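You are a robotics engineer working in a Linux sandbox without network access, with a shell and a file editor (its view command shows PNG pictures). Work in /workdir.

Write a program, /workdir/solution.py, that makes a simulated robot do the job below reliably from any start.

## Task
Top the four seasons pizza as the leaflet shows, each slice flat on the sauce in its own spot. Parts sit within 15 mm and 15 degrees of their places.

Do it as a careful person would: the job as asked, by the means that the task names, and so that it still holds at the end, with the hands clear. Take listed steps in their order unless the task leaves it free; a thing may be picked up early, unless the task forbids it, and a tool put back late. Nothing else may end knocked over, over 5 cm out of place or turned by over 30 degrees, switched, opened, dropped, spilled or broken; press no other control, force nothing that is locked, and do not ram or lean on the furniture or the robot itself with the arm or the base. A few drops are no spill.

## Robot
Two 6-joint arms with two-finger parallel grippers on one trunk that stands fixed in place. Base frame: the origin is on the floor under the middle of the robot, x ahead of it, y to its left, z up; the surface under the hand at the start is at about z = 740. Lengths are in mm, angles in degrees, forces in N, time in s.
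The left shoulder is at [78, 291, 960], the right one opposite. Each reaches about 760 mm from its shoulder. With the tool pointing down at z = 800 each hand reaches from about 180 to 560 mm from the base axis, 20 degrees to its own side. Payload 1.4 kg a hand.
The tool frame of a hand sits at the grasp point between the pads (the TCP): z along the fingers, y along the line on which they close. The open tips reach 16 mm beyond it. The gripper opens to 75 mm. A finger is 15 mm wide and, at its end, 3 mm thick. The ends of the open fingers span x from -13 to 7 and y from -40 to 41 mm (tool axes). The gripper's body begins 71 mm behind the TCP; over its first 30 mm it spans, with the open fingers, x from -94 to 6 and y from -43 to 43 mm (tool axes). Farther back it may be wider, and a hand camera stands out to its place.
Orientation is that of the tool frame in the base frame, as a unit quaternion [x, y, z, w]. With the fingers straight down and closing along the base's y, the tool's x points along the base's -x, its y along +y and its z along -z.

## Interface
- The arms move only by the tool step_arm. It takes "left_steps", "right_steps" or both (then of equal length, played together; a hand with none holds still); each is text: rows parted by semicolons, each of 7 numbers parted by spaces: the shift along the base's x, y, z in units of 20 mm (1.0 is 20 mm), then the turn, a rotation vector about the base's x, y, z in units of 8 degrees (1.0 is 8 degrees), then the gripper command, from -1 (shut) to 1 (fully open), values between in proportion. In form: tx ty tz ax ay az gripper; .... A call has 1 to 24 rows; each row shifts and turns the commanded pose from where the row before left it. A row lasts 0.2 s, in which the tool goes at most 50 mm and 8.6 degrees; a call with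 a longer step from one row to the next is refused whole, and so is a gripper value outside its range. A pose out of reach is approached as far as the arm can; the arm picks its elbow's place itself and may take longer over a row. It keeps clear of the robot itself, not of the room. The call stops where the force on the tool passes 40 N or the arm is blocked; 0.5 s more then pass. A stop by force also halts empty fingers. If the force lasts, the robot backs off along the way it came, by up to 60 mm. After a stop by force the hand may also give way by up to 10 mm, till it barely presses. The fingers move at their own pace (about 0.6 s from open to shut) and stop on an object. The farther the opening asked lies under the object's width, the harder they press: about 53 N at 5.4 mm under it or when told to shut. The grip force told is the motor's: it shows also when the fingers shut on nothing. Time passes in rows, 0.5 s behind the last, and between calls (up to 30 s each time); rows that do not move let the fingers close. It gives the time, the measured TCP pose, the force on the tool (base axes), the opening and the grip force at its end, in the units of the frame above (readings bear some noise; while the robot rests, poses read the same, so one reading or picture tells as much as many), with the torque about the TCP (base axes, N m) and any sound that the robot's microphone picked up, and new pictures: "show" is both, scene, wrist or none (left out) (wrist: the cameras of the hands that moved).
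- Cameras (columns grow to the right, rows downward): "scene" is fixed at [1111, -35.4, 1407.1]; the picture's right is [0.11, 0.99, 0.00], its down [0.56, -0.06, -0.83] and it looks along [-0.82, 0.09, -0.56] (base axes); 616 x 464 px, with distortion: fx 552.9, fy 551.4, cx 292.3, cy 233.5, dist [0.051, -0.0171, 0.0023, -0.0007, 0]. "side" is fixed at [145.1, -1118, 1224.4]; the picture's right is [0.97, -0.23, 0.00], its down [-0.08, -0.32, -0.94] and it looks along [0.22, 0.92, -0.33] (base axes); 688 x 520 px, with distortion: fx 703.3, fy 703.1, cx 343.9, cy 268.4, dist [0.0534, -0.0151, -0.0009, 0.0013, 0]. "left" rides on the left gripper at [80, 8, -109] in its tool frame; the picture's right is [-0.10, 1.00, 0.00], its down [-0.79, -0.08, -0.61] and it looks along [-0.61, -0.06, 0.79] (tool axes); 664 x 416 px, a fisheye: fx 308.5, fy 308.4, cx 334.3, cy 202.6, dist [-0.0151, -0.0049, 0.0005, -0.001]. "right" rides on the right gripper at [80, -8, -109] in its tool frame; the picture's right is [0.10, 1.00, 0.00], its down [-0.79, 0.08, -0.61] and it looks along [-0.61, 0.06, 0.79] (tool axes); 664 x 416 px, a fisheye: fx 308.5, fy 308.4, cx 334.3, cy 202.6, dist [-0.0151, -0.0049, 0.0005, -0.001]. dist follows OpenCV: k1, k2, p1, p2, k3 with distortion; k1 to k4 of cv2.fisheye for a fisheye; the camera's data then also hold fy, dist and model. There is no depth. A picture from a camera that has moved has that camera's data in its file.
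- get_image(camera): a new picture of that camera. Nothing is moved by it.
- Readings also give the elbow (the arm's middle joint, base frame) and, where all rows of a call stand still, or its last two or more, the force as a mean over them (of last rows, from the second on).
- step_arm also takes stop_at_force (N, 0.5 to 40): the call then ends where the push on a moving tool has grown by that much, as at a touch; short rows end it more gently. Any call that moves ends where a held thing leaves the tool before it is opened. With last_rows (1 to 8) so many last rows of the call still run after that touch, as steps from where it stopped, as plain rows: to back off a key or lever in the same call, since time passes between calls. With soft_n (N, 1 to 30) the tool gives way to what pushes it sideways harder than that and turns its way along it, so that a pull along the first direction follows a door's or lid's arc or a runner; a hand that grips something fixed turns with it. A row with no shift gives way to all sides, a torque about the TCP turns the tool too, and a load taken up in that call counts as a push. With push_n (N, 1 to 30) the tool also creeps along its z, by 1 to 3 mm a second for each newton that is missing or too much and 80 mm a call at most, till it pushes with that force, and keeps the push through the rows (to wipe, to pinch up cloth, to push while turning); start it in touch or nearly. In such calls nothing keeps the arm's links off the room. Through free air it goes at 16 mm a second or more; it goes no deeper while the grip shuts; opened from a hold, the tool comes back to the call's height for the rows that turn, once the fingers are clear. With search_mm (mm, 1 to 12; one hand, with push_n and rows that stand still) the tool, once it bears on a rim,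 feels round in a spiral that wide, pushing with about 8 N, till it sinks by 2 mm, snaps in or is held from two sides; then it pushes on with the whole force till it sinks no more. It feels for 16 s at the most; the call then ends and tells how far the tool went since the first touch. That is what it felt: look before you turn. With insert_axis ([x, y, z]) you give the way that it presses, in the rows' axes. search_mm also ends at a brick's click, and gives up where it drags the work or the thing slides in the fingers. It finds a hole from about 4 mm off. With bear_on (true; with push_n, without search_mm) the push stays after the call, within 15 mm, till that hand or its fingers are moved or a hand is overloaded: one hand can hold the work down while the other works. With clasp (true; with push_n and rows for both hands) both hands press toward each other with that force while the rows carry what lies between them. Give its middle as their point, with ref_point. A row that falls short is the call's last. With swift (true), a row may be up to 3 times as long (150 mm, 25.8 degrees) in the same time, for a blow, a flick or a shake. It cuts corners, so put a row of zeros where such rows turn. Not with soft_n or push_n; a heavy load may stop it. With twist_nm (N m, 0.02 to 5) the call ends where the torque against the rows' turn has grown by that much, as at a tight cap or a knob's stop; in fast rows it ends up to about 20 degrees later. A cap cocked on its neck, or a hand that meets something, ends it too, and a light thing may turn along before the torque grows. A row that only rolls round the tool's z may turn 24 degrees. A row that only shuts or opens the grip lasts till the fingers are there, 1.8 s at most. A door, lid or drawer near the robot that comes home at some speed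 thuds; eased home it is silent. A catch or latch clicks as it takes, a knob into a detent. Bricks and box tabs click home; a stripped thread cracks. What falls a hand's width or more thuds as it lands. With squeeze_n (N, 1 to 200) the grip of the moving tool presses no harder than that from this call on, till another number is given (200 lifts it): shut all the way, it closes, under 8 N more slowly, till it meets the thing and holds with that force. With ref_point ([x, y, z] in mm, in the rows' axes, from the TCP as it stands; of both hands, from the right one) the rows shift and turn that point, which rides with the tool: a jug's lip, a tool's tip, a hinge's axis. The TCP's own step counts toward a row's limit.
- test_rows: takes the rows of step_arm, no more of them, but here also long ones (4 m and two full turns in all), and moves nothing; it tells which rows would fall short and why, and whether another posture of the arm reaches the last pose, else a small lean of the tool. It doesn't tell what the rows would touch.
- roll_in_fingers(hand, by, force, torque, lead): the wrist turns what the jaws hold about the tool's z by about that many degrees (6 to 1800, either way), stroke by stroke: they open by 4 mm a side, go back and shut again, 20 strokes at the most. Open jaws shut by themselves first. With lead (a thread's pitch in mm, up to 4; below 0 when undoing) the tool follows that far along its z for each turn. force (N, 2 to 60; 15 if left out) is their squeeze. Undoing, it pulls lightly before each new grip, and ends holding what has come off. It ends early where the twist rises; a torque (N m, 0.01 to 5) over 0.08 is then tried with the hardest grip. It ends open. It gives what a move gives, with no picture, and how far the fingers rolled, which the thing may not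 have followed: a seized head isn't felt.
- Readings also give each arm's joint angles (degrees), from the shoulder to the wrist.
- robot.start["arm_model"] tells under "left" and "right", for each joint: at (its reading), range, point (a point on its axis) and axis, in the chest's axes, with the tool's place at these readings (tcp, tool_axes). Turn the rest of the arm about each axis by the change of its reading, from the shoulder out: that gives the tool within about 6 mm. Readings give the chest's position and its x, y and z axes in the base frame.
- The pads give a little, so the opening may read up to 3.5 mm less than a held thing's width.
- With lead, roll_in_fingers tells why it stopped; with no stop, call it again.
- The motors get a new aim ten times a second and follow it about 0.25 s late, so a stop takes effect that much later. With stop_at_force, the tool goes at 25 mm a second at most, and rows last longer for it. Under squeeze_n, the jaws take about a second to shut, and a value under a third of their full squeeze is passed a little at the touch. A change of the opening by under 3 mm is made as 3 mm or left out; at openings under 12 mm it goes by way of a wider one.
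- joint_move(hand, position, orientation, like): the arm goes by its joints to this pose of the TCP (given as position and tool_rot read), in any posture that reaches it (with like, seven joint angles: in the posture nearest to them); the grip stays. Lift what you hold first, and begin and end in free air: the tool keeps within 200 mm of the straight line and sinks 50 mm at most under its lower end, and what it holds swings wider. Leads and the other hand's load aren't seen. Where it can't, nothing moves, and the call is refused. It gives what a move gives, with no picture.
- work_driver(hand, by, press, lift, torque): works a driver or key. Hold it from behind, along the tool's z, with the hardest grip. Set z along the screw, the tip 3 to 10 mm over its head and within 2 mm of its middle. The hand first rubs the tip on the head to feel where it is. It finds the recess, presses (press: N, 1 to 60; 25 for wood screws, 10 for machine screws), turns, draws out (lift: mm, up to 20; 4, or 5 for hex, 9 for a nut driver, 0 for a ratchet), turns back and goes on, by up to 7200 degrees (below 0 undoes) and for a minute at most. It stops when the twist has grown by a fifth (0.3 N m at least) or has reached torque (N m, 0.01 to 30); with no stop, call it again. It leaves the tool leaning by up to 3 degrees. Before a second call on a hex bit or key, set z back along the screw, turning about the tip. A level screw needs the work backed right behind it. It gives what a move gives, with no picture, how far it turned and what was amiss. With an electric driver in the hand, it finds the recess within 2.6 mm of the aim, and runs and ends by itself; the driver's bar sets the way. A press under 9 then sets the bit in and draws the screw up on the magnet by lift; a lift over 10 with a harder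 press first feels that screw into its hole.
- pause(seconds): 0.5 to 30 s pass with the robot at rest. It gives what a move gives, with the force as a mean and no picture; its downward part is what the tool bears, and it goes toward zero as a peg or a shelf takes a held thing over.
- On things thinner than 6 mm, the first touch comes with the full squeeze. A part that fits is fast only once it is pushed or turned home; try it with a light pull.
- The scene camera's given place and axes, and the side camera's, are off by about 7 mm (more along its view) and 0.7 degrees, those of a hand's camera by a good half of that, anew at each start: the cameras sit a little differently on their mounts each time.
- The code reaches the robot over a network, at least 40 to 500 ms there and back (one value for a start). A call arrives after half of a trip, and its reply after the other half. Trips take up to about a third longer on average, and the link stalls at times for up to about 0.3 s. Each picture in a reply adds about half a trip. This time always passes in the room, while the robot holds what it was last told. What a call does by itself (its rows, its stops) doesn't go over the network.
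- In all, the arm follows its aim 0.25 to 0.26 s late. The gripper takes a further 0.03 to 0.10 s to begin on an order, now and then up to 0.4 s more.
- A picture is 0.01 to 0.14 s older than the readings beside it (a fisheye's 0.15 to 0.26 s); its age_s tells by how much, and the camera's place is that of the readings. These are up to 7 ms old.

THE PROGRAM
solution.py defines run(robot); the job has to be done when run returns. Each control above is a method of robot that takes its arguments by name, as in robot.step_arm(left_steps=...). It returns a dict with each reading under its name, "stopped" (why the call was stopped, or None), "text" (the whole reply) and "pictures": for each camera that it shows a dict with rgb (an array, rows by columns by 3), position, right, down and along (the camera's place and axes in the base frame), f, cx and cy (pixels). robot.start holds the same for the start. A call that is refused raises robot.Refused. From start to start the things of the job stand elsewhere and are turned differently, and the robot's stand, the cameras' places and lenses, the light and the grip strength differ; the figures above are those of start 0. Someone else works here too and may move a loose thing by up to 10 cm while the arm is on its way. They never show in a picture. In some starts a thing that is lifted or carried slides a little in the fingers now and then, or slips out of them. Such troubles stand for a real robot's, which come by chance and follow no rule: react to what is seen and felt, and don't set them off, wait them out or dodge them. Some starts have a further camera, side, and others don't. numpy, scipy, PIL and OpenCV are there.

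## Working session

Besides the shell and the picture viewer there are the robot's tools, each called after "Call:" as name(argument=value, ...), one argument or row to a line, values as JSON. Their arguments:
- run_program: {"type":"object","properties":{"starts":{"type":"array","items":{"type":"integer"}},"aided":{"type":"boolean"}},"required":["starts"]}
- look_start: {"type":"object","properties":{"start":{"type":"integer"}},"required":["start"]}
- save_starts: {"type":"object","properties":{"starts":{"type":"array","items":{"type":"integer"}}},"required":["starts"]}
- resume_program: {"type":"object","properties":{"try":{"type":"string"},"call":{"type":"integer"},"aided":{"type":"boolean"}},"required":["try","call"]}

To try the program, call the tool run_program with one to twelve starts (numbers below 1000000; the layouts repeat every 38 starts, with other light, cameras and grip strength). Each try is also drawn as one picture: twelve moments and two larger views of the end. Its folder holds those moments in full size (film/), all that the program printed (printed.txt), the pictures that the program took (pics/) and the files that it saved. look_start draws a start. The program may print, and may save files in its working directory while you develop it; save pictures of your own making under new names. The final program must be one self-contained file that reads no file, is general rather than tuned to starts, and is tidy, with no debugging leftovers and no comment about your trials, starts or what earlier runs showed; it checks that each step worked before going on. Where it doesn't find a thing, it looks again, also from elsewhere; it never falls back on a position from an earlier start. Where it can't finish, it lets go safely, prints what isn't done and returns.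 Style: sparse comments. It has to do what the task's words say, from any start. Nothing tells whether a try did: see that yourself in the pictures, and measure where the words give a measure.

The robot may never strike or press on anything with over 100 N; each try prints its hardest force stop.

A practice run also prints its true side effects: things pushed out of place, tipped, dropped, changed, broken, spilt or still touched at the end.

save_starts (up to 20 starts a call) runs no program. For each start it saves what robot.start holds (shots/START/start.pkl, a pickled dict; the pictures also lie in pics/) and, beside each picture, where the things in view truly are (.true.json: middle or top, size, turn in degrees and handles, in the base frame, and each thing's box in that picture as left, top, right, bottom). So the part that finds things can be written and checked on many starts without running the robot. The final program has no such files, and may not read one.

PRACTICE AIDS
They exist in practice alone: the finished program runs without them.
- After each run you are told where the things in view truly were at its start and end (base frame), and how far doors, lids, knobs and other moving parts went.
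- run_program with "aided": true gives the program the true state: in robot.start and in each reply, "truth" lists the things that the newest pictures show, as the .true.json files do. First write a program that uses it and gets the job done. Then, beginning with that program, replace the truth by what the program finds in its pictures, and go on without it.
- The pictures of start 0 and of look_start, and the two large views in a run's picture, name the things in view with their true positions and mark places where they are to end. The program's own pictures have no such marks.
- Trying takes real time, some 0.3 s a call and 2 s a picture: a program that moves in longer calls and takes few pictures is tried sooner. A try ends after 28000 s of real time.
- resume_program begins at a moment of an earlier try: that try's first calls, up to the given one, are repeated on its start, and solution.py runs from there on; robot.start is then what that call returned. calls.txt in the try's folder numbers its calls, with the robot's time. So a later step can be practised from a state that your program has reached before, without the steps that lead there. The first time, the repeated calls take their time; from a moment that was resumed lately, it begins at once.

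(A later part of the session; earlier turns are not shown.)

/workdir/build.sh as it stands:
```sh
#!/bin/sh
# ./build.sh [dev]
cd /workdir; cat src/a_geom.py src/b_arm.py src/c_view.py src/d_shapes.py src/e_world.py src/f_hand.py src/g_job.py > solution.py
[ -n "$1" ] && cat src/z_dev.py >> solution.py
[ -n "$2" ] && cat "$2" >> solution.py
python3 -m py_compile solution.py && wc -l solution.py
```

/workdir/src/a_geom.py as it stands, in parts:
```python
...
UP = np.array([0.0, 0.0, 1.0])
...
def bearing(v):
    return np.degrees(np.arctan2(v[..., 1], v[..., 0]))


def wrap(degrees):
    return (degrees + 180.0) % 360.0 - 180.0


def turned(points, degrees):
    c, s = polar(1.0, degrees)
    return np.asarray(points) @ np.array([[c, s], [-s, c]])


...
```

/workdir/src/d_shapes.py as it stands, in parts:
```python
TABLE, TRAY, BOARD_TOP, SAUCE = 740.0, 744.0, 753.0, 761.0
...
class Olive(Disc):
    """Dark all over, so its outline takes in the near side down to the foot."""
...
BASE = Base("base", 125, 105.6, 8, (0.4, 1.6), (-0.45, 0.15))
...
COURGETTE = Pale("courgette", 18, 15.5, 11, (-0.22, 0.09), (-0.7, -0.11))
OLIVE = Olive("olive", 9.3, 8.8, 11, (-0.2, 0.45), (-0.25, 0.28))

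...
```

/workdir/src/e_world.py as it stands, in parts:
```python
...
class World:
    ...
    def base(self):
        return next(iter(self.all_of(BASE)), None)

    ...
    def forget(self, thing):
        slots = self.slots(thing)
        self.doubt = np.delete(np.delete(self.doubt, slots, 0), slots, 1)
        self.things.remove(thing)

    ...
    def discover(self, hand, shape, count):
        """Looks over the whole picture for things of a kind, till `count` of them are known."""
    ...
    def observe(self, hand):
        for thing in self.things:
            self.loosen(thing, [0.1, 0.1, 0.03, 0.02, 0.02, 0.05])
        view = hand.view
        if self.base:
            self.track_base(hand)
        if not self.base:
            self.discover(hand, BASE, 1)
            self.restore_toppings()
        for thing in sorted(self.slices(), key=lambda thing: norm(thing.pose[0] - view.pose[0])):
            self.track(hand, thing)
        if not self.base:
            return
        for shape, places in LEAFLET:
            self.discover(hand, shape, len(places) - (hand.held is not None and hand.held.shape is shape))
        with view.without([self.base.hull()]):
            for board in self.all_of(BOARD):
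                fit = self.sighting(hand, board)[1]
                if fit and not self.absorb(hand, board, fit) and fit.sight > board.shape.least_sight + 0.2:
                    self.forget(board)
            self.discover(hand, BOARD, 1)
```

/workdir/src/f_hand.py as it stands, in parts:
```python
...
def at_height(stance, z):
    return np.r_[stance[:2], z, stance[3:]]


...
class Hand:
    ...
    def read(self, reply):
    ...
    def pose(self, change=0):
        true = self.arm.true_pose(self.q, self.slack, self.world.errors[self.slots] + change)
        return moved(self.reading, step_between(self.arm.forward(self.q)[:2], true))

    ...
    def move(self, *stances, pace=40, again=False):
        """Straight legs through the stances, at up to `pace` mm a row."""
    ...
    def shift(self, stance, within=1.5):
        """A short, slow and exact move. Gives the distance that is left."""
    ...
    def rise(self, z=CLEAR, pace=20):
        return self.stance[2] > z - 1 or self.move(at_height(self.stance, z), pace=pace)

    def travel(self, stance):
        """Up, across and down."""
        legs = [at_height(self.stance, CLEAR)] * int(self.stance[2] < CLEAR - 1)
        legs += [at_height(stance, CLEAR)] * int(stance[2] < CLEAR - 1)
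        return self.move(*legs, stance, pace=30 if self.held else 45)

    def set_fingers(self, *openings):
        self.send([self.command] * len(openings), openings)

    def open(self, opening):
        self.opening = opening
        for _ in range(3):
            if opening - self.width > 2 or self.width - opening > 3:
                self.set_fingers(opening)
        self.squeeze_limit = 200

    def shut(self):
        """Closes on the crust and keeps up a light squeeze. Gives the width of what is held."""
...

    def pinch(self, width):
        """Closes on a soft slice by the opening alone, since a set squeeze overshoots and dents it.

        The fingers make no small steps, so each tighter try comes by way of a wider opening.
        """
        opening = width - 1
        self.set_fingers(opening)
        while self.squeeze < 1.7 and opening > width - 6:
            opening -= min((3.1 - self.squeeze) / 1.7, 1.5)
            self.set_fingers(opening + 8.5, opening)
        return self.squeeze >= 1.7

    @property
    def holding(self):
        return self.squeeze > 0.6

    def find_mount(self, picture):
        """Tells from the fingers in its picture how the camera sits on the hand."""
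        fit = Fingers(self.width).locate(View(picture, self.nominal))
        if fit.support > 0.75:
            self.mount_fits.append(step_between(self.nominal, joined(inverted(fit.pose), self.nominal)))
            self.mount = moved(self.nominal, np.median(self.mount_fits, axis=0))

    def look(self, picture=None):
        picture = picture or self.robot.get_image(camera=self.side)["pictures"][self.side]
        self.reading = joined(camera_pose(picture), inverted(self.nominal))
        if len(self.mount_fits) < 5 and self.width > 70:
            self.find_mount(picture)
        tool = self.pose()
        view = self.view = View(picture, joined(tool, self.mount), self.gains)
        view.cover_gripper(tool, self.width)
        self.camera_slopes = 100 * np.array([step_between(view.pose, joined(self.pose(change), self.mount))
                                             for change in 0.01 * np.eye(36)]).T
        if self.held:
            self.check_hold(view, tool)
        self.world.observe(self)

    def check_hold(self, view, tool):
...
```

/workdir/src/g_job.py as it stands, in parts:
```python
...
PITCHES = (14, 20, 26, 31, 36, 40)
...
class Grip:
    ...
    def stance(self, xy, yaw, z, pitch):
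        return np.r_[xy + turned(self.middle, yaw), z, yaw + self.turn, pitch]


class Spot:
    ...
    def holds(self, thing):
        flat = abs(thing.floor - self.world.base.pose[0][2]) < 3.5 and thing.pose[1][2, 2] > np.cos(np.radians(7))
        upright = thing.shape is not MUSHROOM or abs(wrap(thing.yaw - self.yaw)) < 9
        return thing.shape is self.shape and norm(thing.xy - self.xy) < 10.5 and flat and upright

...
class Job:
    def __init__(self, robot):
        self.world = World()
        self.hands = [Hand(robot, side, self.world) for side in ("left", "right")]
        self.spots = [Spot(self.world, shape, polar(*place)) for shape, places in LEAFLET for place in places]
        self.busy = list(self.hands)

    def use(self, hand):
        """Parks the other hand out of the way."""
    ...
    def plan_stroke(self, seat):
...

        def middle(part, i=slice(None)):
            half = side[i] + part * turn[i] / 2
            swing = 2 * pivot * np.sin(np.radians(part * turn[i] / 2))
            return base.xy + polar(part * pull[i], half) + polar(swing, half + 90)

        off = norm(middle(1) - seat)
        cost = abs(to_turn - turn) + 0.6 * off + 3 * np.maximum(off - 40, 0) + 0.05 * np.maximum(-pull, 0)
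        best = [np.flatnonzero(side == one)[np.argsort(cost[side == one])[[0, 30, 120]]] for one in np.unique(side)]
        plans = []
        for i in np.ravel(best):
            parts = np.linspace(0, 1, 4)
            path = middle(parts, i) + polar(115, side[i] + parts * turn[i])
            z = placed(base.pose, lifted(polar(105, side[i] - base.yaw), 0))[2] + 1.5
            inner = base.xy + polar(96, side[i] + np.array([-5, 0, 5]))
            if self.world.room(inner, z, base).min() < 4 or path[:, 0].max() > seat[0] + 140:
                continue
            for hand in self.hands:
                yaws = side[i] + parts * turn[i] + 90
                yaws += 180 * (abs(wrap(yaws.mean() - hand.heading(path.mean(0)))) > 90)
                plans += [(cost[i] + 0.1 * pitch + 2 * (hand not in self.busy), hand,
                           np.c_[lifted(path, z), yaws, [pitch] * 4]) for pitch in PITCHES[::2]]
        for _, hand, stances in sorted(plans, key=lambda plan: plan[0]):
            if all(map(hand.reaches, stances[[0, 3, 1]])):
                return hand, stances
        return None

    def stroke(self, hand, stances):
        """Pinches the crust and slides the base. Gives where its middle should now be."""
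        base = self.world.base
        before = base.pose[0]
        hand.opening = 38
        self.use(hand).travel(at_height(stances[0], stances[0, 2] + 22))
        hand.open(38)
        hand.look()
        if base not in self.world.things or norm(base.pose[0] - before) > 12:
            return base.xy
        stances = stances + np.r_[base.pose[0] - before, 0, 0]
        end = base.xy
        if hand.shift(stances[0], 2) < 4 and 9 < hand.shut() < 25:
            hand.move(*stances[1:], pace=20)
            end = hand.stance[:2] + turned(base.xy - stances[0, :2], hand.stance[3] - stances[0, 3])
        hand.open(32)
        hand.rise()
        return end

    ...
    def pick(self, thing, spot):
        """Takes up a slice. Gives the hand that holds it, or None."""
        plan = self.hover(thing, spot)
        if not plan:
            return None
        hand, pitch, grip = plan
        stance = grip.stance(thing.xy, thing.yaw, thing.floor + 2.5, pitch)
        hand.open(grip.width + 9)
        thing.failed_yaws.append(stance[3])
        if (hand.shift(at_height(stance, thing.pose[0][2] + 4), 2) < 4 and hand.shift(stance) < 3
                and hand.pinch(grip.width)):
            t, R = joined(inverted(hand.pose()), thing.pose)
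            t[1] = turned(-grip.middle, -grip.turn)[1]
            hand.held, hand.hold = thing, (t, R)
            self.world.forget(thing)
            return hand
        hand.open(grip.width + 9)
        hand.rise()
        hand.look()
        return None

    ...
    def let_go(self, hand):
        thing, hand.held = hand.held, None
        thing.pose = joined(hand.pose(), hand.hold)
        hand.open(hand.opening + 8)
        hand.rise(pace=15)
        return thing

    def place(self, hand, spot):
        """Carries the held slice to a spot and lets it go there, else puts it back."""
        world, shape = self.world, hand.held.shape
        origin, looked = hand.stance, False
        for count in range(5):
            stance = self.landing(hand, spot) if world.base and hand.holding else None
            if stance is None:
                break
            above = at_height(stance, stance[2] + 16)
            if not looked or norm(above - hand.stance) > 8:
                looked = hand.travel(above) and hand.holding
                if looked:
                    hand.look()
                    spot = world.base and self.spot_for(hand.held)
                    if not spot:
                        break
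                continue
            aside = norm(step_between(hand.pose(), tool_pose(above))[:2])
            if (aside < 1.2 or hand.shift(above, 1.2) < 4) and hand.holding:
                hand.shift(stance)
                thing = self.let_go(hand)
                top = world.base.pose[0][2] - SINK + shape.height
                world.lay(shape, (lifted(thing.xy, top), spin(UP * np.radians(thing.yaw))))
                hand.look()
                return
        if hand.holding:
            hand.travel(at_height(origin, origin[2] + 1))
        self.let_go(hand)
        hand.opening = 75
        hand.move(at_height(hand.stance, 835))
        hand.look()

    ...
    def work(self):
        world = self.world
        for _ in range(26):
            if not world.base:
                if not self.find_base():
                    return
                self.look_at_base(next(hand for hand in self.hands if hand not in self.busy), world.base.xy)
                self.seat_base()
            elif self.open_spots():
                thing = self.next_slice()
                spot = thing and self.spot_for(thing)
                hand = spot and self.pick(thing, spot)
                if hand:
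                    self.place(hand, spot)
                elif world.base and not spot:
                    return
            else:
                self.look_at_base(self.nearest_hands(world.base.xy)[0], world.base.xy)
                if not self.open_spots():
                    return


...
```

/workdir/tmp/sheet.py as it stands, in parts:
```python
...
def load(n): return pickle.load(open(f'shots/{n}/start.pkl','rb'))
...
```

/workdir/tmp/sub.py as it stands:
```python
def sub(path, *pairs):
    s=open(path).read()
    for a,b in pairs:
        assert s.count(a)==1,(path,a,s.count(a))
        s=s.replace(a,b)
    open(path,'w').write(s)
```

```bash
cd /workdir && cut -c1-170 runs/017_start4/trace.txt | grep -v " move \| shift \|set_fing\|seat \|CRUST" | head -70; cut -c1-170 runs/016_start4/trace.txt | grep -v " move \| shift \|set_fing\|seat " | head -50
```

```text
3 4s look () -> None L bas(-4,5,-3,2) tom(-13,1,2) mus(-7,2,-0,2) boa +1
4 4s forget_base () -> None  +0
5 8s look () -> None L boa bas(-6,2,-2,0) +1
1 8s find_base () -> True  +5
8 17s look () -> None R mus(-6,1,-0,-0) boa(-5,1,-0) bas(-6,1,-2,0) +1
11 26s look () -> None L bas(-6,1,-2,0) +1
17 37s shut () -> 15.7  +1
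   STOP 18 stopped in row 12 (left hand): the held thing left the tool; the commanded pose is now the
21 43s forget_base () -> None  +0
22 45s look () -> None L boa(-4,2,-0) bas(-4,2,0,-0) mus(-5,2,-0,-1) mus(-5,1,-0,-0) +1
21 45s find_base ([506.1,116.0]) -> True  +2
24 50s look () -> None L bas(-5,3,0,-0) mus(-6,2,0,-0) mus(-6,2,0,0) +1
32 63s forget_base () -> None  +0
33 65s look () -> None L boa(-4,3,-0) mus(-6,2,0,0) bas(-5,3,0,0) oli(-3,0,0) oli(-3,2,-0) oli(-2,1,0) oli(-3,2,0) +1
32 65s find_base ([532.2,36.1]) -> True  +2
36 74s look () -> None R mus(-7,2,0,-1) mus(-6,2,-0,-0) bas(-5,2,0,0) moz(-4,3,0) +1
40 82s shut () -> 15.7  +1
44 89s forget_base () -> None  +0
45 91s look () -> None R mus(-7,1,0,-1) boa(-5,3,-0) oli(-5,2,0) moz(-4,3,0) bas(-6,2,0,-0) +1
44 91s find_base ([477.6,45.6]) -> True  +2
48 99s look () -> None L tom(-7,2,1) mus(-7,2,0,-0) mus(-6,2,0,-0) bas(-6,2,0,0) +1
57 113s forget_base () -> None  +0
58 115s look () -> None L boa(-7,3,-0) mus(-6,3,0,-0) oli(-5,-0,0) oli(-5,3,1) oli(-4,1,0) oli(-5,2,0) bas(-5,3,-3,0) +1
57 115s find_base ([535.7,47.2]) -> True  +2
61 122s look () -> None R mus(-5,3,-0,-1) mus(-5,3,-0,-0) oli(-5,2,0) oli(-4,2,0) moz(-4,2,0) bas(-4,4,-2,0) +1
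   STOP 68 stopped in row 2 (right hand): the held thing left the tool; the commanded pose is now the
72 139s forget_base () -> None  +0
74 145s look () -> None L boa(-6,3,0) mus(-5,3,0,-1) mus(-5,3,0,-0) oli(-5,-1,0) oli(-4,-0,0) bas(-4,3,-2,0) +1
72 145s find_base ([461.9,56.5]) -> True  +3
76 150s look () -> None L moz(-4,2,0) bas(-4,3,-2,1) +1
79 156s shut () -> 15.4  +1
83 163s forget_base () -> None  +0
84 167s look () -> None L boa(-6,2,0) mus(-6,3,0,-0) mus(-5,3,0,-0) oli(-4,-0,0) oli(-4,2,1) bas(-3,4,-2,0) +1
83 167s find_base ([504.8,85.4]) -> True  +2
87 175s look () -> None R mus(-6,3,0,-1) mus(-5,3,0,-0) mus(-5,3,0,-0) bas(-3,4,-2,1) +1
   STOP 94 stopped in row 6 (right hand): the held thing left the tool; the commanded pose is now the
97 188s forget_base () -> None  +0
99 195s look () -> None L boa(-6,2,0) mus(-5,4,0,-0) mus(-5,3,0,-0) oli(-5,-1,0) oli(-4,2,1) oli(-4,-0,0) oli(-4,2,1) bas(-3,4,-2,-0) +1
97 195s find_base ([502.9,73.0]) -> True  +3
102 203s look () -> None R mus(-6,3,0,-1) mus(-5,4,0,-1) mus(-5,3,0,-0) bas(-3,4,-2,0) +1
110 216s forget_base () -> None  +0
111 218s look () -> None R mus(-6,3,0,-1) boa(-6,2,0) oli(-4,1,0) oli(-4,3,1) moz(-3,2,0) bas(-3,1,-1,1) +1
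110 218s find_base ([463.2,28.9]) -> True  +2
114 226s look () -> None L boa(-6,2,0) mus(-5,4,0,-0) bas(-3,2,-1,1) tom(-7,4,2) +1
117 233s shut () -> 15.4  +1
121 240s forget_base () -> None  +0
122 242s look () -> None L boa(-7,2,0) mus(-5,3,0,-0) mus(-5,3,0,-0) oli(-5,-1,0) oli(-4,2,1) oli(-4,0,0) oli(-4,3,1) bas(-3,0,-0,-0) +1
121 242s find_base ([513.8,59.8]) -> True  +2
125 250s look () -> None R mus(-6,3,1,-1) mus(-5,3,0,-1) mus(-5,3,0,-0) moz(-3,1,0) bas(-3,1,-1,0) +1
133 262s forget_base () -> None  +0
134 265s look () -> None R mus(-6,2,1,-1) boa(-7,2,0) oli(-4,1,1) moz(-3,1,0) bas(-5,1,-2,-0) +1
133 265s find_base ([460.8,35.2]) -> True  +2
137 272s look () -> None L tom(-7,2,1) mus(-7,3,1,-1) tom(-7,5,1) bas(-5,-0,-2,0) +1
145 285s forget_base () -> None  +0
146 287s look () -> None L boa(-8,2,0) mus(-5,3,0,-0) oli(-5,-2,0) oli(-4,1,1) oli(-4,-1,0) oli(-5,2,1) bas(-6,0,-2,1) +1
145 287s find_base ([524.1,55.1]) -> True  +2
149 295s look () -> None R mus(-7,3,1,-1) mus(-6,3,0,-1) mus(-5,3,0,-0) moz(-3,2,0) bas(-6,0,-1,0) +1
158 308s forget_base () -> None  +0
159 311s look () -> None R mus(-6,3,1,-1) boa(-7,2,0) oli(-5,1,1) moz(-3,2,0) bas(-6,1,-0,1) +1
158 311s find_base ([464.8,34.1]) -> True  +2
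162 318s look () -> None L boa(-7,2,0) mus(-5,4,0,-1) tom(-7,5,1) bas(-6,2,-0,1) +1
165 326s shut () -> 16.0  +1
169 332s forget_base () -> None  +0
170 334s look () -> None L boa(-9,2,0) mus(-5,3,0,-1) mus(-5,3,0,-0) oli(-5,-1,0) oli(-5,1,1) oli(-4,0,0) oli(-5,3,1) bas(-6,3,-0,-0) +1
169 334s find_base ([520.5,62.0]) -> True  +2
173 342s look () -> None R mus(-5,3,0,-1) mus(-5,3,0,-0) +1
   STOP 179 stopped in row 12 (right hand): the held thing left the tool; the commanded pose is now th
182 356s forget_base () -> None  +0
183 358s look () -> None R mus(-7,3,0,-1) boa(-8,2,0) oli(-5,1,1) moz(-3,1,0) bas(-6,2,-2,0) +1
182 358s find_base ([480.4,32.5]) -> True  +2
3 4s look () -> None L bas(-5,5,-3,2) tom(-13,2,2) mus(-8,2,-0,2) boa +1
4 4s forget_base () -> None  +0
5 8s look () -> None L boa bas(-5,4,-2,1) +1
1 8s find_base () -> True  +5
8 17s look () -> None R mus(-6,1,-0,-0) boa(-4,2,-0) bas(-6,2,-2,1) +1
11 27s look () -> None L bas(-4,-0,-3,-0) +1
14 34s shut () -> 0.0  +1
9 37s stroke (L [[591.3,93.7,762.8,400.0,36.0],[560.3,36.3,762.8,383.3,36.0],[514.5,-10.5,762.8,366.7,36.0],[457.4,-43.6,762.8,350.0,36.0]]) -> [518.7,179.6]  +8
17 37s forget_base () -> None  +0
18 40s look () -> None L boa bas(-4,-0,-3,-0) +1
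17 40s find_base ([518.7,179.6]) -> True  +2
21 45s forget_base () -> None  +0
20 45s look () -> None L bas(-11,-2,-3,-65) +1
19 45s stroke (L [[594.1,89.5,762.9,400.0,36.0],[563.2,32.1,762.9,383.3,36.0],[517.3,-14.7,762.9,366.7,36.0],[460.3,-47.8,762.9,350.0,36.0]]) -> [520.2,177.6]  +2
21 45s forget_base () -> None  +0
22 50s look () -> None L boa(-5,-1,-0) bas(-4,-1,-3,-1) +1
21 50s find_base ([520.2,177.6]) -> True  +2
24 56s look () -> None L bas(-5,0,-3,0) +1
   STOP 27 stopped in row 3 (left hand): the held thing left the tool; the commanded pose is now the 
27 66s shut () -> 0.0  +3
23 68s stroke (L [[594.1,88.7,762.9,400.0,36.0],[563.1,31.3,762.9,383.3,36.0],[517.2,-15.6,762.9,366.7,36.0],[460.2,-48.6,762.9,350.0,36.0]]) -> [518.6,178.1]  +9
32 68s forget_base () -> None  +0
33 71s look () -> None L boa(-5,-0,-0) bas(-4,1,-2,0) +1
32 71s find_base ([518.6,178.1]) -> True  +2
35 76s look () -> None L bas(-4,1,-2,0) +1
38 84s shut () -> 0.0  +1
34 87s stroke (L [[595.8,88.3,762.8,400.0,36.0],[564.8,30.8,762.8,383.3,36.0],[519.0,-16.0,762.8,366.7,36.0],[462.0,-49.1,762.8,350.0,36.0]]) -> [521.9,176.2]  +7
41 87s forget_base () -> None  +0
42 90s look () -> None L boa(-4,-0,-0) bas(-5,0,-3,-1) +1
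41 90s find_base ([521.9,176.2]) -> True  +2
44 96s look () -> None L bas(-5,0,-3,-0) +1
47 103s shut () -> 0.0  +1
43 106s stroke (L [[593.3,90.3,762.8,400.0,36.0],[562.4,32.8,762.8,383.3,36.0],[516.5,-14.0,762.8,366.7,36.0],[459.5,-47.0,762.8,350.0,36.0]]) -> [519.4,178.1]  +7
50 106s forget_base () -> None  +0
51 109s look () -> None L boa(-5,-0,-0) bas(-5,1,-2,-0) +1
50 109s find_base ([519.4,178.1]) -> True  +2
53 114s look () -> None L bas(-6,1,-3,-0) +1
56 122s shut () -> 14.4  +1
   STOP 57 stopped in row 7 (left hand): the held thing left the tool; the commanded pose is now the 
52 127s stroke (L [[593.9,89.4,762.9,400.0,36.0],[563.0,31.9,762.9,383.3,36.0],[517.1,-14.9,762.9,366.7,36.0],[460.1,-47.9,762.9,350.0,36.0]]) -> [520.0,141.2]  +8
60 127s forget_base () -> None  +0
61 130s look () -> None L boa(-4,0,-0) bas(-3,-0,-1,-1) +1
60 130s find_base ([520.0,141.2]) -> True  +2
63 135s look () -> None L bas(-4,1,-2,-1) +1
   STOP 66 stopped in row 3 (left hand): the held thing left the tool; the commanded pose is now the 
66 145s shut () -> 0.0  +3
62 148s stroke (L [[577.0,47.1,763.1,390.0,36.0],[556.0,4.5,763.1,379.2,36.0],[527.5,-33.7,763.1,368.3,36.0],[492.4,-66.3,763.1,357.5,36.0]]) -> [519.0,147.5]  +9
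71 148s forget_base () -> None  +0
72 151s look () -> None L boa(-4,1,-0) bas(-4,0,0,-0) mus(-3,0,-0,-1) mus(-3,0,-0,1) +1
71 151s find_base ([519.0,147.5]) -> True  +2
```

```bash
cd /workdir && cp -r src src_016 && cat > tmp/ed1.py <<'EOF'
import sys; sys.path.insert(0,'tmp')
from sub import sub
s=open('src/f_hand.py').read()
a=s.index('    def pinch(self, width):'); b=s.index('    def find_mount')
s=s[:a]+'''    def pinch(self, width):
        """Closes on a soft slice by the opening alone, till it gives by about a 24th.

        A set squeeze overshoots and dents it, and so does a long step. So the fingers come near
        and then take their least step: one of 3 mm, made when a little over 2 are asked.
        """
        near = width * 23 / 24 + 2.7
        for _ in range(5):
            self.set_fingers(near)
            reached = self.width
            for step in (2.15, 2.5):
                if self.squeeze < 1.3 and self.width > reached - 1.2:
                    self.set_fingers(self.width - step)
            if self.squeeze >= 1.3:
                self.opening = self.width + 0.6
                return True
            near -= 0.9 - min(reached - near, 0.6)
            self.set_fingers(near + 7)
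        return False

    def holds(self):
        """Whether the fingers still feel something; a low reading is taken twice."""
        if self.squeeze < 0.5:
            self.set_fingers(self.opening)
        return self.squeeze >= 0.5

'''+s[b:]
open('src/f_hand.py','w').write(s)
sub('src/f_hand.py',
 ("            near -= 0.9 - min(reached - near, 0.6)\n","            near -= np.clip(0.9 - (reached - near), 0.3, 0.9)\n"),
 ("        self.world.observe(self)\n","        self.world.observe(self)\n"))
sub('src/d_shapes.py',('OLIVE = Olive("olive", 9.3,','OLIVE = Olive("olive", 9.8,'))
sub('src/e_world.py',("""        if not self.base:
            self.discover(hand, BASE, 1)
""","""        if not self.base and view.pose[0][2] > SAUCE + 190:
            self.discover(hand, BASE, 1)
"""))
sub('src/g_job.py',
 ("flat = abs(thing.floor - self.world.base.pose[0][2]) < 3.5 and","flat = thing.floor < self.world.base.pose[0][2] + 3 and"),
 ("        self.busy = list(self.hands)\n","        self.busy = list(self.hands)\n        self.slippery = []  # bearings on the base at which the crust slipped\n"),
 ("""        best = [np.flatnonzero""","""        cost += sum(20 * (abs(wrap(side - base.yaw - slipped)) < 25) for slipped in self.slippery)
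        best = [np.flatnonzero"""),
 ("cost[i] + 0.1 * pitch + 2","cost[i] + 0.5 * pitch + 2"),
 ("for pitch in PITCHES[::2]]","for pitch in PITCHES[:-1]]"),
 ("""        stances = stances + np.r_[base.pose[0] - before, 0, 0]
        end = base.xy
        if hand.shift(stances[0], 2) < 4 and 9 < hand.shut() < 25:
            hand.move(*stances[1:], pace=20)
            end = hand.stance[:2] + turned(base.xy - stances[0, :2], hand.stance[3] - stances[0, 3])
        hand.open(32)
""","""        stances = stances + np.r_[base.pose[0] - before - 6 * UP, 0, 0]  # bearing lightly on the sauce
        end, held = base.xy, False
        if (hand.shift(at_height(stances[0], stances[0, 2] + 10), 2) < 5
                and hand.move(stances[0], pace=15, again=True) and 9 < hand.shut() < 25):
            held = hand.move(*stances[1:], pace=20)
            end = hand.stance[:2] + turned(base.xy - stances[0, :2], hand.stance[3] - stances[0, 3])
        if not held:
            self.slippery.append(bearing(stances[0, :2] - base.xy) - base.yaw)
        hand.open(32)
"""),
 ("""            hand.held, hand.hold = thing, (t, R)
            self.world.forget(thing)
            return hand
""","""            if hand.rise() and hand.holds():
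                hand.held, hand.hold = thing, (t, R)
                self.world.forget(thing)
                return hand
"""),
 ("hand.open(hand.opening + 8)","hand.open(hand.width + 6.5)"),
 ("if world.base and hand.holding else None","if world.base and hand.holds() else None"),
 ("looked = hand.travel(above) and hand.holding","looked = hand.travel(above) and hand.holds()"),
 ("< 4) and hand.holding:","< 4) and hand.holds():"),
 ("        if hand.holding:\n","        if hand.holds():\n"),
 ("for _ in range(26):","for _ in range(24):"),
)
EOF
python3 tmp/ed1.py && ./build.sh dev; python3 - <<'EOF'
import pickle,numpy as np
for run in ('016_start4','016_start0'):
    L=pickle.load(open(f'/workdir/runs/{run}/log.pkl','rb'))
    print([(i,round(r['pictures'][kw['camera']]['position'][2])) for i,(n,kw,r) in enumerate(L) if n=='get_image'][:30])
EOF
```

```text
1653 solution.py
[(3, 972), (5, 970), (8, 925), (11, 840), (18, 972), (20, 842), (22, 971), (24, 845), (33, 969), (35, 842), (42, 971), (44, 841), (51, 971), (53, 840), (61, 972), (63, 841), (72, 969), (74, 840), (81, 971), (84, 846), (92, 969), (94, 839), (101, 970), (103, 863), (105, 974), (107, 863), (114, 971), (116, 868), (118, 974), (120, 860)]
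[(3, 971), (5, 979), (8, 974), (11, 888), (18, 977), (20, 889), (27, 977), (29, 886), (36, 975), (39, 974), (41, 940), (43, 879), (49, 881), (55, 896), (58, 878), (65, 882), (72, 896), (74, 877), (84, 893), (86, 879), (96, 934), (99, 878), (101, 878), (111, 874), (117, 890), (119, 883), (123, 894), (126, 863), (128, 843), (132, 859)]
```

```bash
cd /workdir && sed -i 's/if not self.base and view.pose\[0\]\[2\] > SAUCE + 190:/if not self.base and hand.reading[0][2] > SAUCE + 65:  # from closer, too little of it shows/' src/e_world.py && ./build.sh dev
```

```text
1653 solution.py
```

Call:
run_program(
  starts=[0,4],
  aided=true,
)

```text
start 0: the program ran to its end; ended at 521 s after 319 calls; force stops 0; side effects: top mushroom2 broken; picture: runs/019_start0/film.png
truly, at the start (base frame, mm): pizza base middle [367.0, 39.0, 761.0], turned -46.0 degrees; mozzarella slice middle [512.0, -208.0, 750.0], turned -84.0 degrees; tomato slice middle [356.0, 400.0, 749.0], turned 167.0 degrees; tomato slice middle [471.0, 380.0, 749.0], turned 60.0 degrees; tomato slice middle [225.0, 417.0, 745.0], turned -84.0 degrees; mushroom slice middle [308.0, 306.0, 749.0], turned -96.0 degrees; mushroom slice middle [387.0, 297.0, 749.0], turned -96.0 degrees; mushroom slice middle [467.0, 288.0, 749.0], turned -96.0 degrees; courgette slice middle [342.0, -307.0, 749.0], turned -84.0 degrees; courgette slice middle [422.0, -298.0, 749.0], turned -84.0 degrees; courgette slice middle [501.0, -289.0, 749.0], turned -84.0 degrees; olive ring middle [294.0, -231.0, 749.0], turned -84.0 degrees; olive ring middle [343.0, -226.0, 749.0], turned -84.0 degrees; olive ring middle [393.0, -220.0, 749.0], turned -84.0 degrees; olive ring middle [443.0, -215.0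, 749.0], turned -84.0 degrees; round pizza board middle [433.0, 51.0, 746.0], turned -102.0 degrees
truly, at the end (base frame, mm): pizza base middle [428.0, 46.0, 761.0], turned -91.0 degrees; mozzarella slice middle [425.0, 44.0, 766.0], turned -54.0 degrees; tomato slice middle [464.0, 124.0, 765.0], turned -3.0 degrees; tomato slice middle [458.0, 78.0, 765.0], turned 10.0 degrees; tomato slice middle [502.0, 80.0, 765.0], turned -164.0 degrees; mushroom slice middle [463.0, -28.0, 765.0], turned -90.0 degrees; mushroom slice middle [458.0, 20.0, 765.0], turned -90.0 degrees; mushroom slice middle [466.0, 287.0, 749.0], turned -97.0 degrees; courgette slice middle [342.0, -306.0, 749.0], turned -84.0 degrees; courgette slice middle [422.0, -298.0, 749.0], turned -84.0 degrees; courgette slice middle [501.0, -289.0, 749.0], turned -84.0 degrees; olive ring middle [294.0, -231.0, 749.0], turned -84.0 degrees; olive ring middle [343.0, -226.0, 749.0], turned -84.0 degrees; olive ring middle [393.0, -220.0, 749.0], turned -84.0 degrees; olive ring middle [443.0, -215.0, 749.0], turned -84.0 degrees; steel topping tray middle [392.0, 337.0, 745.0], turned -96.0 degrees
Not done: mushroom, courgette, courgette, courgette, olive, olive, olive, olive
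FAIL 4 4 4 2 8/1 2/1 44/1 312z-16 271z-16 316z-16 301z-16 342z-16 327z-16 302z-16 yaw -91 calls 320 pics 104 real 1382

start 4: the program ran to its end; ended at 565 s after 342 calls; force stops 0; side effects: none; picture: runs/019_start4/film.png
truly, at the start (base frame, mm): pizza base middle [523.0, 180.0, 763.0], turned 24.0 degrees; mozzarella slice middle [613.0, -182.0, 750.0], turned -77.0 degrees; tomato slice middle [305.0, 342.0, 745.0], turned -29.0 degrees; tomato slice middle [452.0, 468.0, 745.0], turned -12.0 degrees; tomato slice middle [321.0, 444.0, 745.0], turned -153.0 degrees; mushroom slice middle [405.0, 298.0, 749.0], turned -91.0 degrees; mushroom slice middle [485.0, 297.0, 750.0], turned -91.0 degrees; mushroom slice middle [565.0, 296.0, 750.0], turned -91.0 degrees; courgette slice middle [456.0, -300.0, 749.0], turned -77.0 degrees; courgette slice middle [534.0, -282.0, 749.0], turned -77.0 degrees; courgette slice middle [611.0, -264.0, 749.0], turned -77.0 degrees; olive ring middle [399.0, -231.0, 749.0], turned -77.0 degrees; olive ring middle [447.0, -220.0, 749.0], turned -77.0 degrees; olive ring middle [496.0, -209.0, 749.0], turned -77.0 degrees; olive ring middle [545.0, -197.0, 749.0], turned -77.0 degrees; steel topping tray middle [486.0, 337.0, 745.0], turned -91.0 degrees
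truly, at the end (base frame, mm): pizza base middle [507.0, 45.0, 761.0], turned -86.0 degrees; mozzarella slice middle [503.0, 44.0, 766.0], turned -47.0 degrees; tomato slice middle [576.0, 84.0, 765.0], turned -60.0 degrees; tomato slice middle [534.0, 79.0, 765.0], turned -72.0 degrees; tomato slice middle [534.0, 124.0, 765.0], turned -73.0 degrees; mushroom slice middle [581.0, 13.0, 765.0], turned -85.0 degrees; mushroom slice middle [546.0, -21.0, 765.0], turned -85.0 degrees; mushroom slice middle [539.0, 22.0, 765.0], turned -85.0 degrees; courgette slice middle [429.0, 7.0, 765.0], turned -47.0 degrees; courgette slice middle [477.0, -37.0, 765.0], turned -7.0 degrees; courgette slice middle [471.0, 3.0, 765.0], turned -38.0 degrees; olive ring middle [424.0, 68.0, 765.0], turned -107.0 degrees; olive ring middle [444.0, 100.0, 765.0], turned -47.0 degrees; olive ring middle [471.0, 120.0, 765.0], turned -47.0 degrees; olive ring middle [467.0, 77.0, 765.0], turned -46.0 degrees; steel topping tray middle [486.0, 337.0, 745.0], turned -91.0 degrees
The pizza is topped.
OK 4 5 5 4 9/1 6/1 2/1 8 5 7 3 1 0 4 yaw -86 calls 343 pics 73 real 1629
```

```bash
cd /workdir; cut -c1-190 runs/019_start0/trace.txt | grep -v " move \|seat \|landing" | sed -n '95,190p'
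```

```text
112 197s set_fingers (47.5) -> None w47.7 F0.0 +1
113 198s set_fingers (40.5) -> None w40.7 F0.1 +1
114 199s set_fingers (38.6) -> None w38.1 F1.5 +1
104 201s pick (toma[236, 412, 752] spot[75, 37]) -> L  +12
117 206s look () -> None L bas(8,-6,-0,0) moz(8,-6,1) tom(8,-7,1) tom(9,-7,0) Htom(8,-8,0) +1
118 207s shift ([510.1,72.2,779.7,-2.0,14.0] 1.2) -> 0.7  +1
119 209s shift ([510.1,72.2,763.7,-2.0,14.0]) -> 0.9  +1
120 210s set_fingers (44.6) -> None w44.8 F0.1 +1
122 211s look () -> None L bas(8,-6,-0,0) moz(8,-6,1) tom(8,-7,1) tom(9,-7,0) tom(9,-8,0) +1
116 211s place (L spot[75, 37]) -> None  +7
123 211s plan_transfer (mush[477, 282, 755] spot[32, -34] (L R)) -> (L 14 g-50)  +0
124 215s look () -> None L mus(10,-6,0,-1) mus(11,-6,0,-1) boa +1
125 215s plan_transfer (mush[477, 282, 755] spot[32, -34] (L)) -> (L 14 g-50)  +0
125 217s shift ([475.2,285.1,759.2,-56.8,14.0] 2) -> 0.4  +1
126 218s shift ([475.2,285.1,746.7,-56.8,14.0]) -> 0.5  +1
127 219s set_fingers (35.4) -> None w35.1 F0.5 +1
128 221s set_fingers (33.0) -> None w32.9 F0.0 +1
129 222s set_fingers (41.5) -> None w41.8 F0.2 +1
130 223s set_fingers (34.5) -> None w34.8 F0.0 +1
131 224s set_fingers (32.6) -> None w31.8 F0.0 +1
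132 225s set_fingers (40.9) -> None w41.1 F0.0 +1
133 226s set_fingers (33.9) -> None w34.0 F0.0 +1
134 227s set_fingers (31.8) -> None w31.1 F0.0 +1
135 228s set_fingers (40.1) -> None w40.0 F0.1 +1
136 229s set_fingers (33.1) -> None w32.9 F0.4 +1
137 230s set_fingers (30.8) -> None w30.0 F0.1 +1
138 232s set_fingers (39.2) -> None w38.9 F0.1 +1
139 232s set_fingers (32.2) -> None w31.8 F0.1 +1
140 233s set_fingers (29.6) -> None w28.9 F0.1 +1
141 234s set_fingers (38.3) -> None w37.7 F0.1 +1
142 235s set_fingers (43.1) -> None w42.9 F0.1 +1
144 237s look () -> None L mus(10,-6,0,-1) boa bas(8,-6,-0,0) +1
123 237s pick (mush[477, 282, 755] spot[32, -34]) -> None  +22
145 237s plan_transfer (mush[398, 291, 755] spot[32, -34] (L R)) -> (L 14 g-50)  +0
146 240s look () -> None L mus(9,-5,0,-1) boa mus(9,-5,0,-1) +1
147 240s plan_transfer (mush[397, 292, 755] spot[32, -34] (L)) -> (L 14 g-50)  +0
147 242s shift ([395.0,295.0,759.2,-57.1,14.0] 2) -> 0.5  +1
148 243s shift ([395.0,295.0,746.7,-57.1,14.0]) -> 1.0  +1
149 244s set_fingers (35.4) -> None w35.9 F0.4 +1
150 245s set_fingers (33.8) -> None w33.3 F2.1 +1
145 247s pick (mush[398, 291, 755] spot[32, -34]) -> L  +7
153 250s look () -> None L oli(5,-5,0) oli(5,-5,1) bas(8,-6,-0,0) oli(5,-5,0) moz(8,-6,1) tom(7,-7,1) tom(8,-7,0) Hmus(8,-9,-2,-1) +1
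154 254s shift ([463.8,16.4,782.4,-51.2,14.0] 1.2) -> 1.0  +2
156 255s shift ([463.8,16.4,766.4,-51.2,14.0]) -> 1.1  +1
157 256s set_fingers (39.8) -> None w40.3 F0.0 +1
159 258s look () -> None L oli(5,-5,0) oli(5,-5,0) bas(8,-6,-0,0) moz(8,-6,1) tom(7,-7,1) tom(8,-7,0) mus(8,-7,-0,-1) +1
152 258s place (L spot[32, -34]) -> None  +8
160 258s plan_transfer (mush[318, 301, 755] spot[35, -75] (L R)) -> (L 14 g-50)  +0
161 262s look () -> None L mus(10,-5,0,-1) +1
162 262s plan_transfer (mush[318, 301, 755] spot[35, -75] (L)) -> (L 14 g-50)  +0
162 264s shift ([315.7,304.6,759.3,-57.3,14.0] 2) -> 1.6  +1
163 266s shift ([315.7,304.6,746.8,-57.3,14.0]) -> 0.8  +2
165 267s set_fingers (35.4) -> None w35.1 F0.0 +1
   STOP 166 stopped in row 1 (left hand): the held thing left the tool; the commanded pose is now the 
166 268s set_fingers (33.0) -> None w32.6 F2.8 +1
160 270s pick (mush[318, 301, 755] spot[35, -75]) -> L  +8
169 274s look () -> None L oli(5,-5,0) oli(5,-5,0) bas(8,-6,-0,0) oli(4,-5,0) tom(8,-7,0) mus(8,-6,-0,-1) mus-miss +1
170 278s shift ([467.6,-31.9,779.7,-51.3,14.2] 1.2) -> 1.0  +2
172 279s shift ([467.6,-31.9,763.7,-51.3,14.2]) -> 0.4  +1
173 280s set_fingers (39.1) -> None w38.9 F0.0 +1
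175 282s look () -> None L oli(6,-4,-0) oli(5,-5,0) bas(8,-6,-0,0) cou(4,-4,0) oli(5,-5,0) tom(8,-7,0) mus(8,-6,-0,-1) mus(7,-7,-0,-1) +1
168 282s place (L spot[35, -75]) -> None  +8
177 286s look () -> None L boa bas(8,-6,-0,0) moz(8,-6,1) tom(8,-7,1) tom(8,-6,0) tom(8,-7,0) mus(8,-6,-0,-1) mus(7,-7,-0,-1) +1
179 289s look () -> None L boa tom(8,-6,1) tom(8,-7,0) +1
181 292s look () -> None L boa bas(7,-6,-0,0) mus(11,-6,-0,-1) +1
182 292s plan_transfer (mush[477, 281, 755] spot[73, -37] (L R)) -> (L 14 g-50)  +0
183 296s look () -> None L boa +1
182 296s pick (mush[477, 281, 755] spot[73, -37]) -> None  +2
185 300s look () -> None L boa bas(7,-4,0,0) moz(7,-4,1) tom(7,-6,1) tom(7,-5,1) tom(7,-6,1) mus(7,-5,0,-1) mus(6,-6,0,-1) +1
187 303s look () -> None L boa tom(7,-5,1) tom(7,-6,1) +1
189 306s look () -> None L boa bas(7,-4,0,0) mus(10,-5,-0,-2) +1
190 306s plan_transfer (mush[476, 282, 755] spot[73, -37] (L R)) -> (L 14 g-50)  +0
191 310s look () -> None L boa +1
190 310s pick (mush[476, 282, 755] spot[73, -37]) -> None  +2
193 314s look () -> None L boa bas(6,-4,0,0) moz(6,-3,1) tom(6,-5,1) tom(6,-4,1) tom(7,-5,1) mus(6,-4,0,-1) mus(6,-5,0,-1) +1
195 317s look () -> None L boa tom(6,-4,1) tom(6,-5,1) +1
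197 321s look () -> None L boa bas(6,-3,0,0) mus(10,-3,-0,-3) +1
198 321s plan_transfer (mush[476, 284, 755] spot[73, -37] (L R)) -> (L 14 g-50)  +0
199 325s look () -> None L boa +1
198 325s pick (mush[476, 284, 755] spot[73, -37]) -> None  +2
201 329s look () -> None L boa bas(5,-2,0,0) moz(5,-2,1) tom(5,-4,1) tom(5,-3,1) tom(6,-4,1) mus(5,-3,1,-1) mus(5,-4,0,-1) +1
203 332s look () -> None L boa tom(5,-3,1) tom(6,-3,1) +1
205 335s look () -> None L bas(5,-2,0,0) mus(8,-2,-0,-1) +1
206 335s plan_transfer (mush[474, 285, 755] spot[73, -37] (L R)) -> (L 14 g-50)  +0
207 339s look () -> None L boa +1
206 339s pick (mush[474, 285, 755] spot[73, -37]) -> None  +2
209 343s look () -> None L boa bas(5,-1,0,1) moz(5,-1,1) tom(4,-3,1) tom(5,-2,1) mus(5,-2,1,-1) mus(4,-3,0,-0) +1
211 346s look () -> None L boa tom(5,-2,1) tom(5,-3,1) +1
213 349s look () -> None L bas(4,-1,0,1) mus(9,-2,-0,-3) +1
214 349s plan_transfer (mush[475, 285, 755] spot[73, -37] (L R)) -> (L 14 g-50)  +0
215 353s look () -> None L boa +1
214 353s pick (mush[475, 285, 755] spot[73, -37]) -> None  +2
217 357s look () -> None L boa bas(4,-1,0,1) moz(4,-0,1) tom(4,-2,2) tom(4,-1,2) tom(5,-2,2) mus(4,-1,1,-1) mus(4,-2,1,-0) +1
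219 360s look () -> None L boa tom(4,-1,2) tom(5,-2,2) +1
221 363s look () -> None L boa bas(4,-1,0,1) oli(-68,828,-0) +1
224 368s look () -> None R boa oli(3,1,-0) bas(4,-1,0,1) cou(2,1,-0) cou(2,0,-0) oli(3,1,0) moz(4,-1,1) mus(4,-1,1,-1) mus(3,-1,1,-0) +1
```

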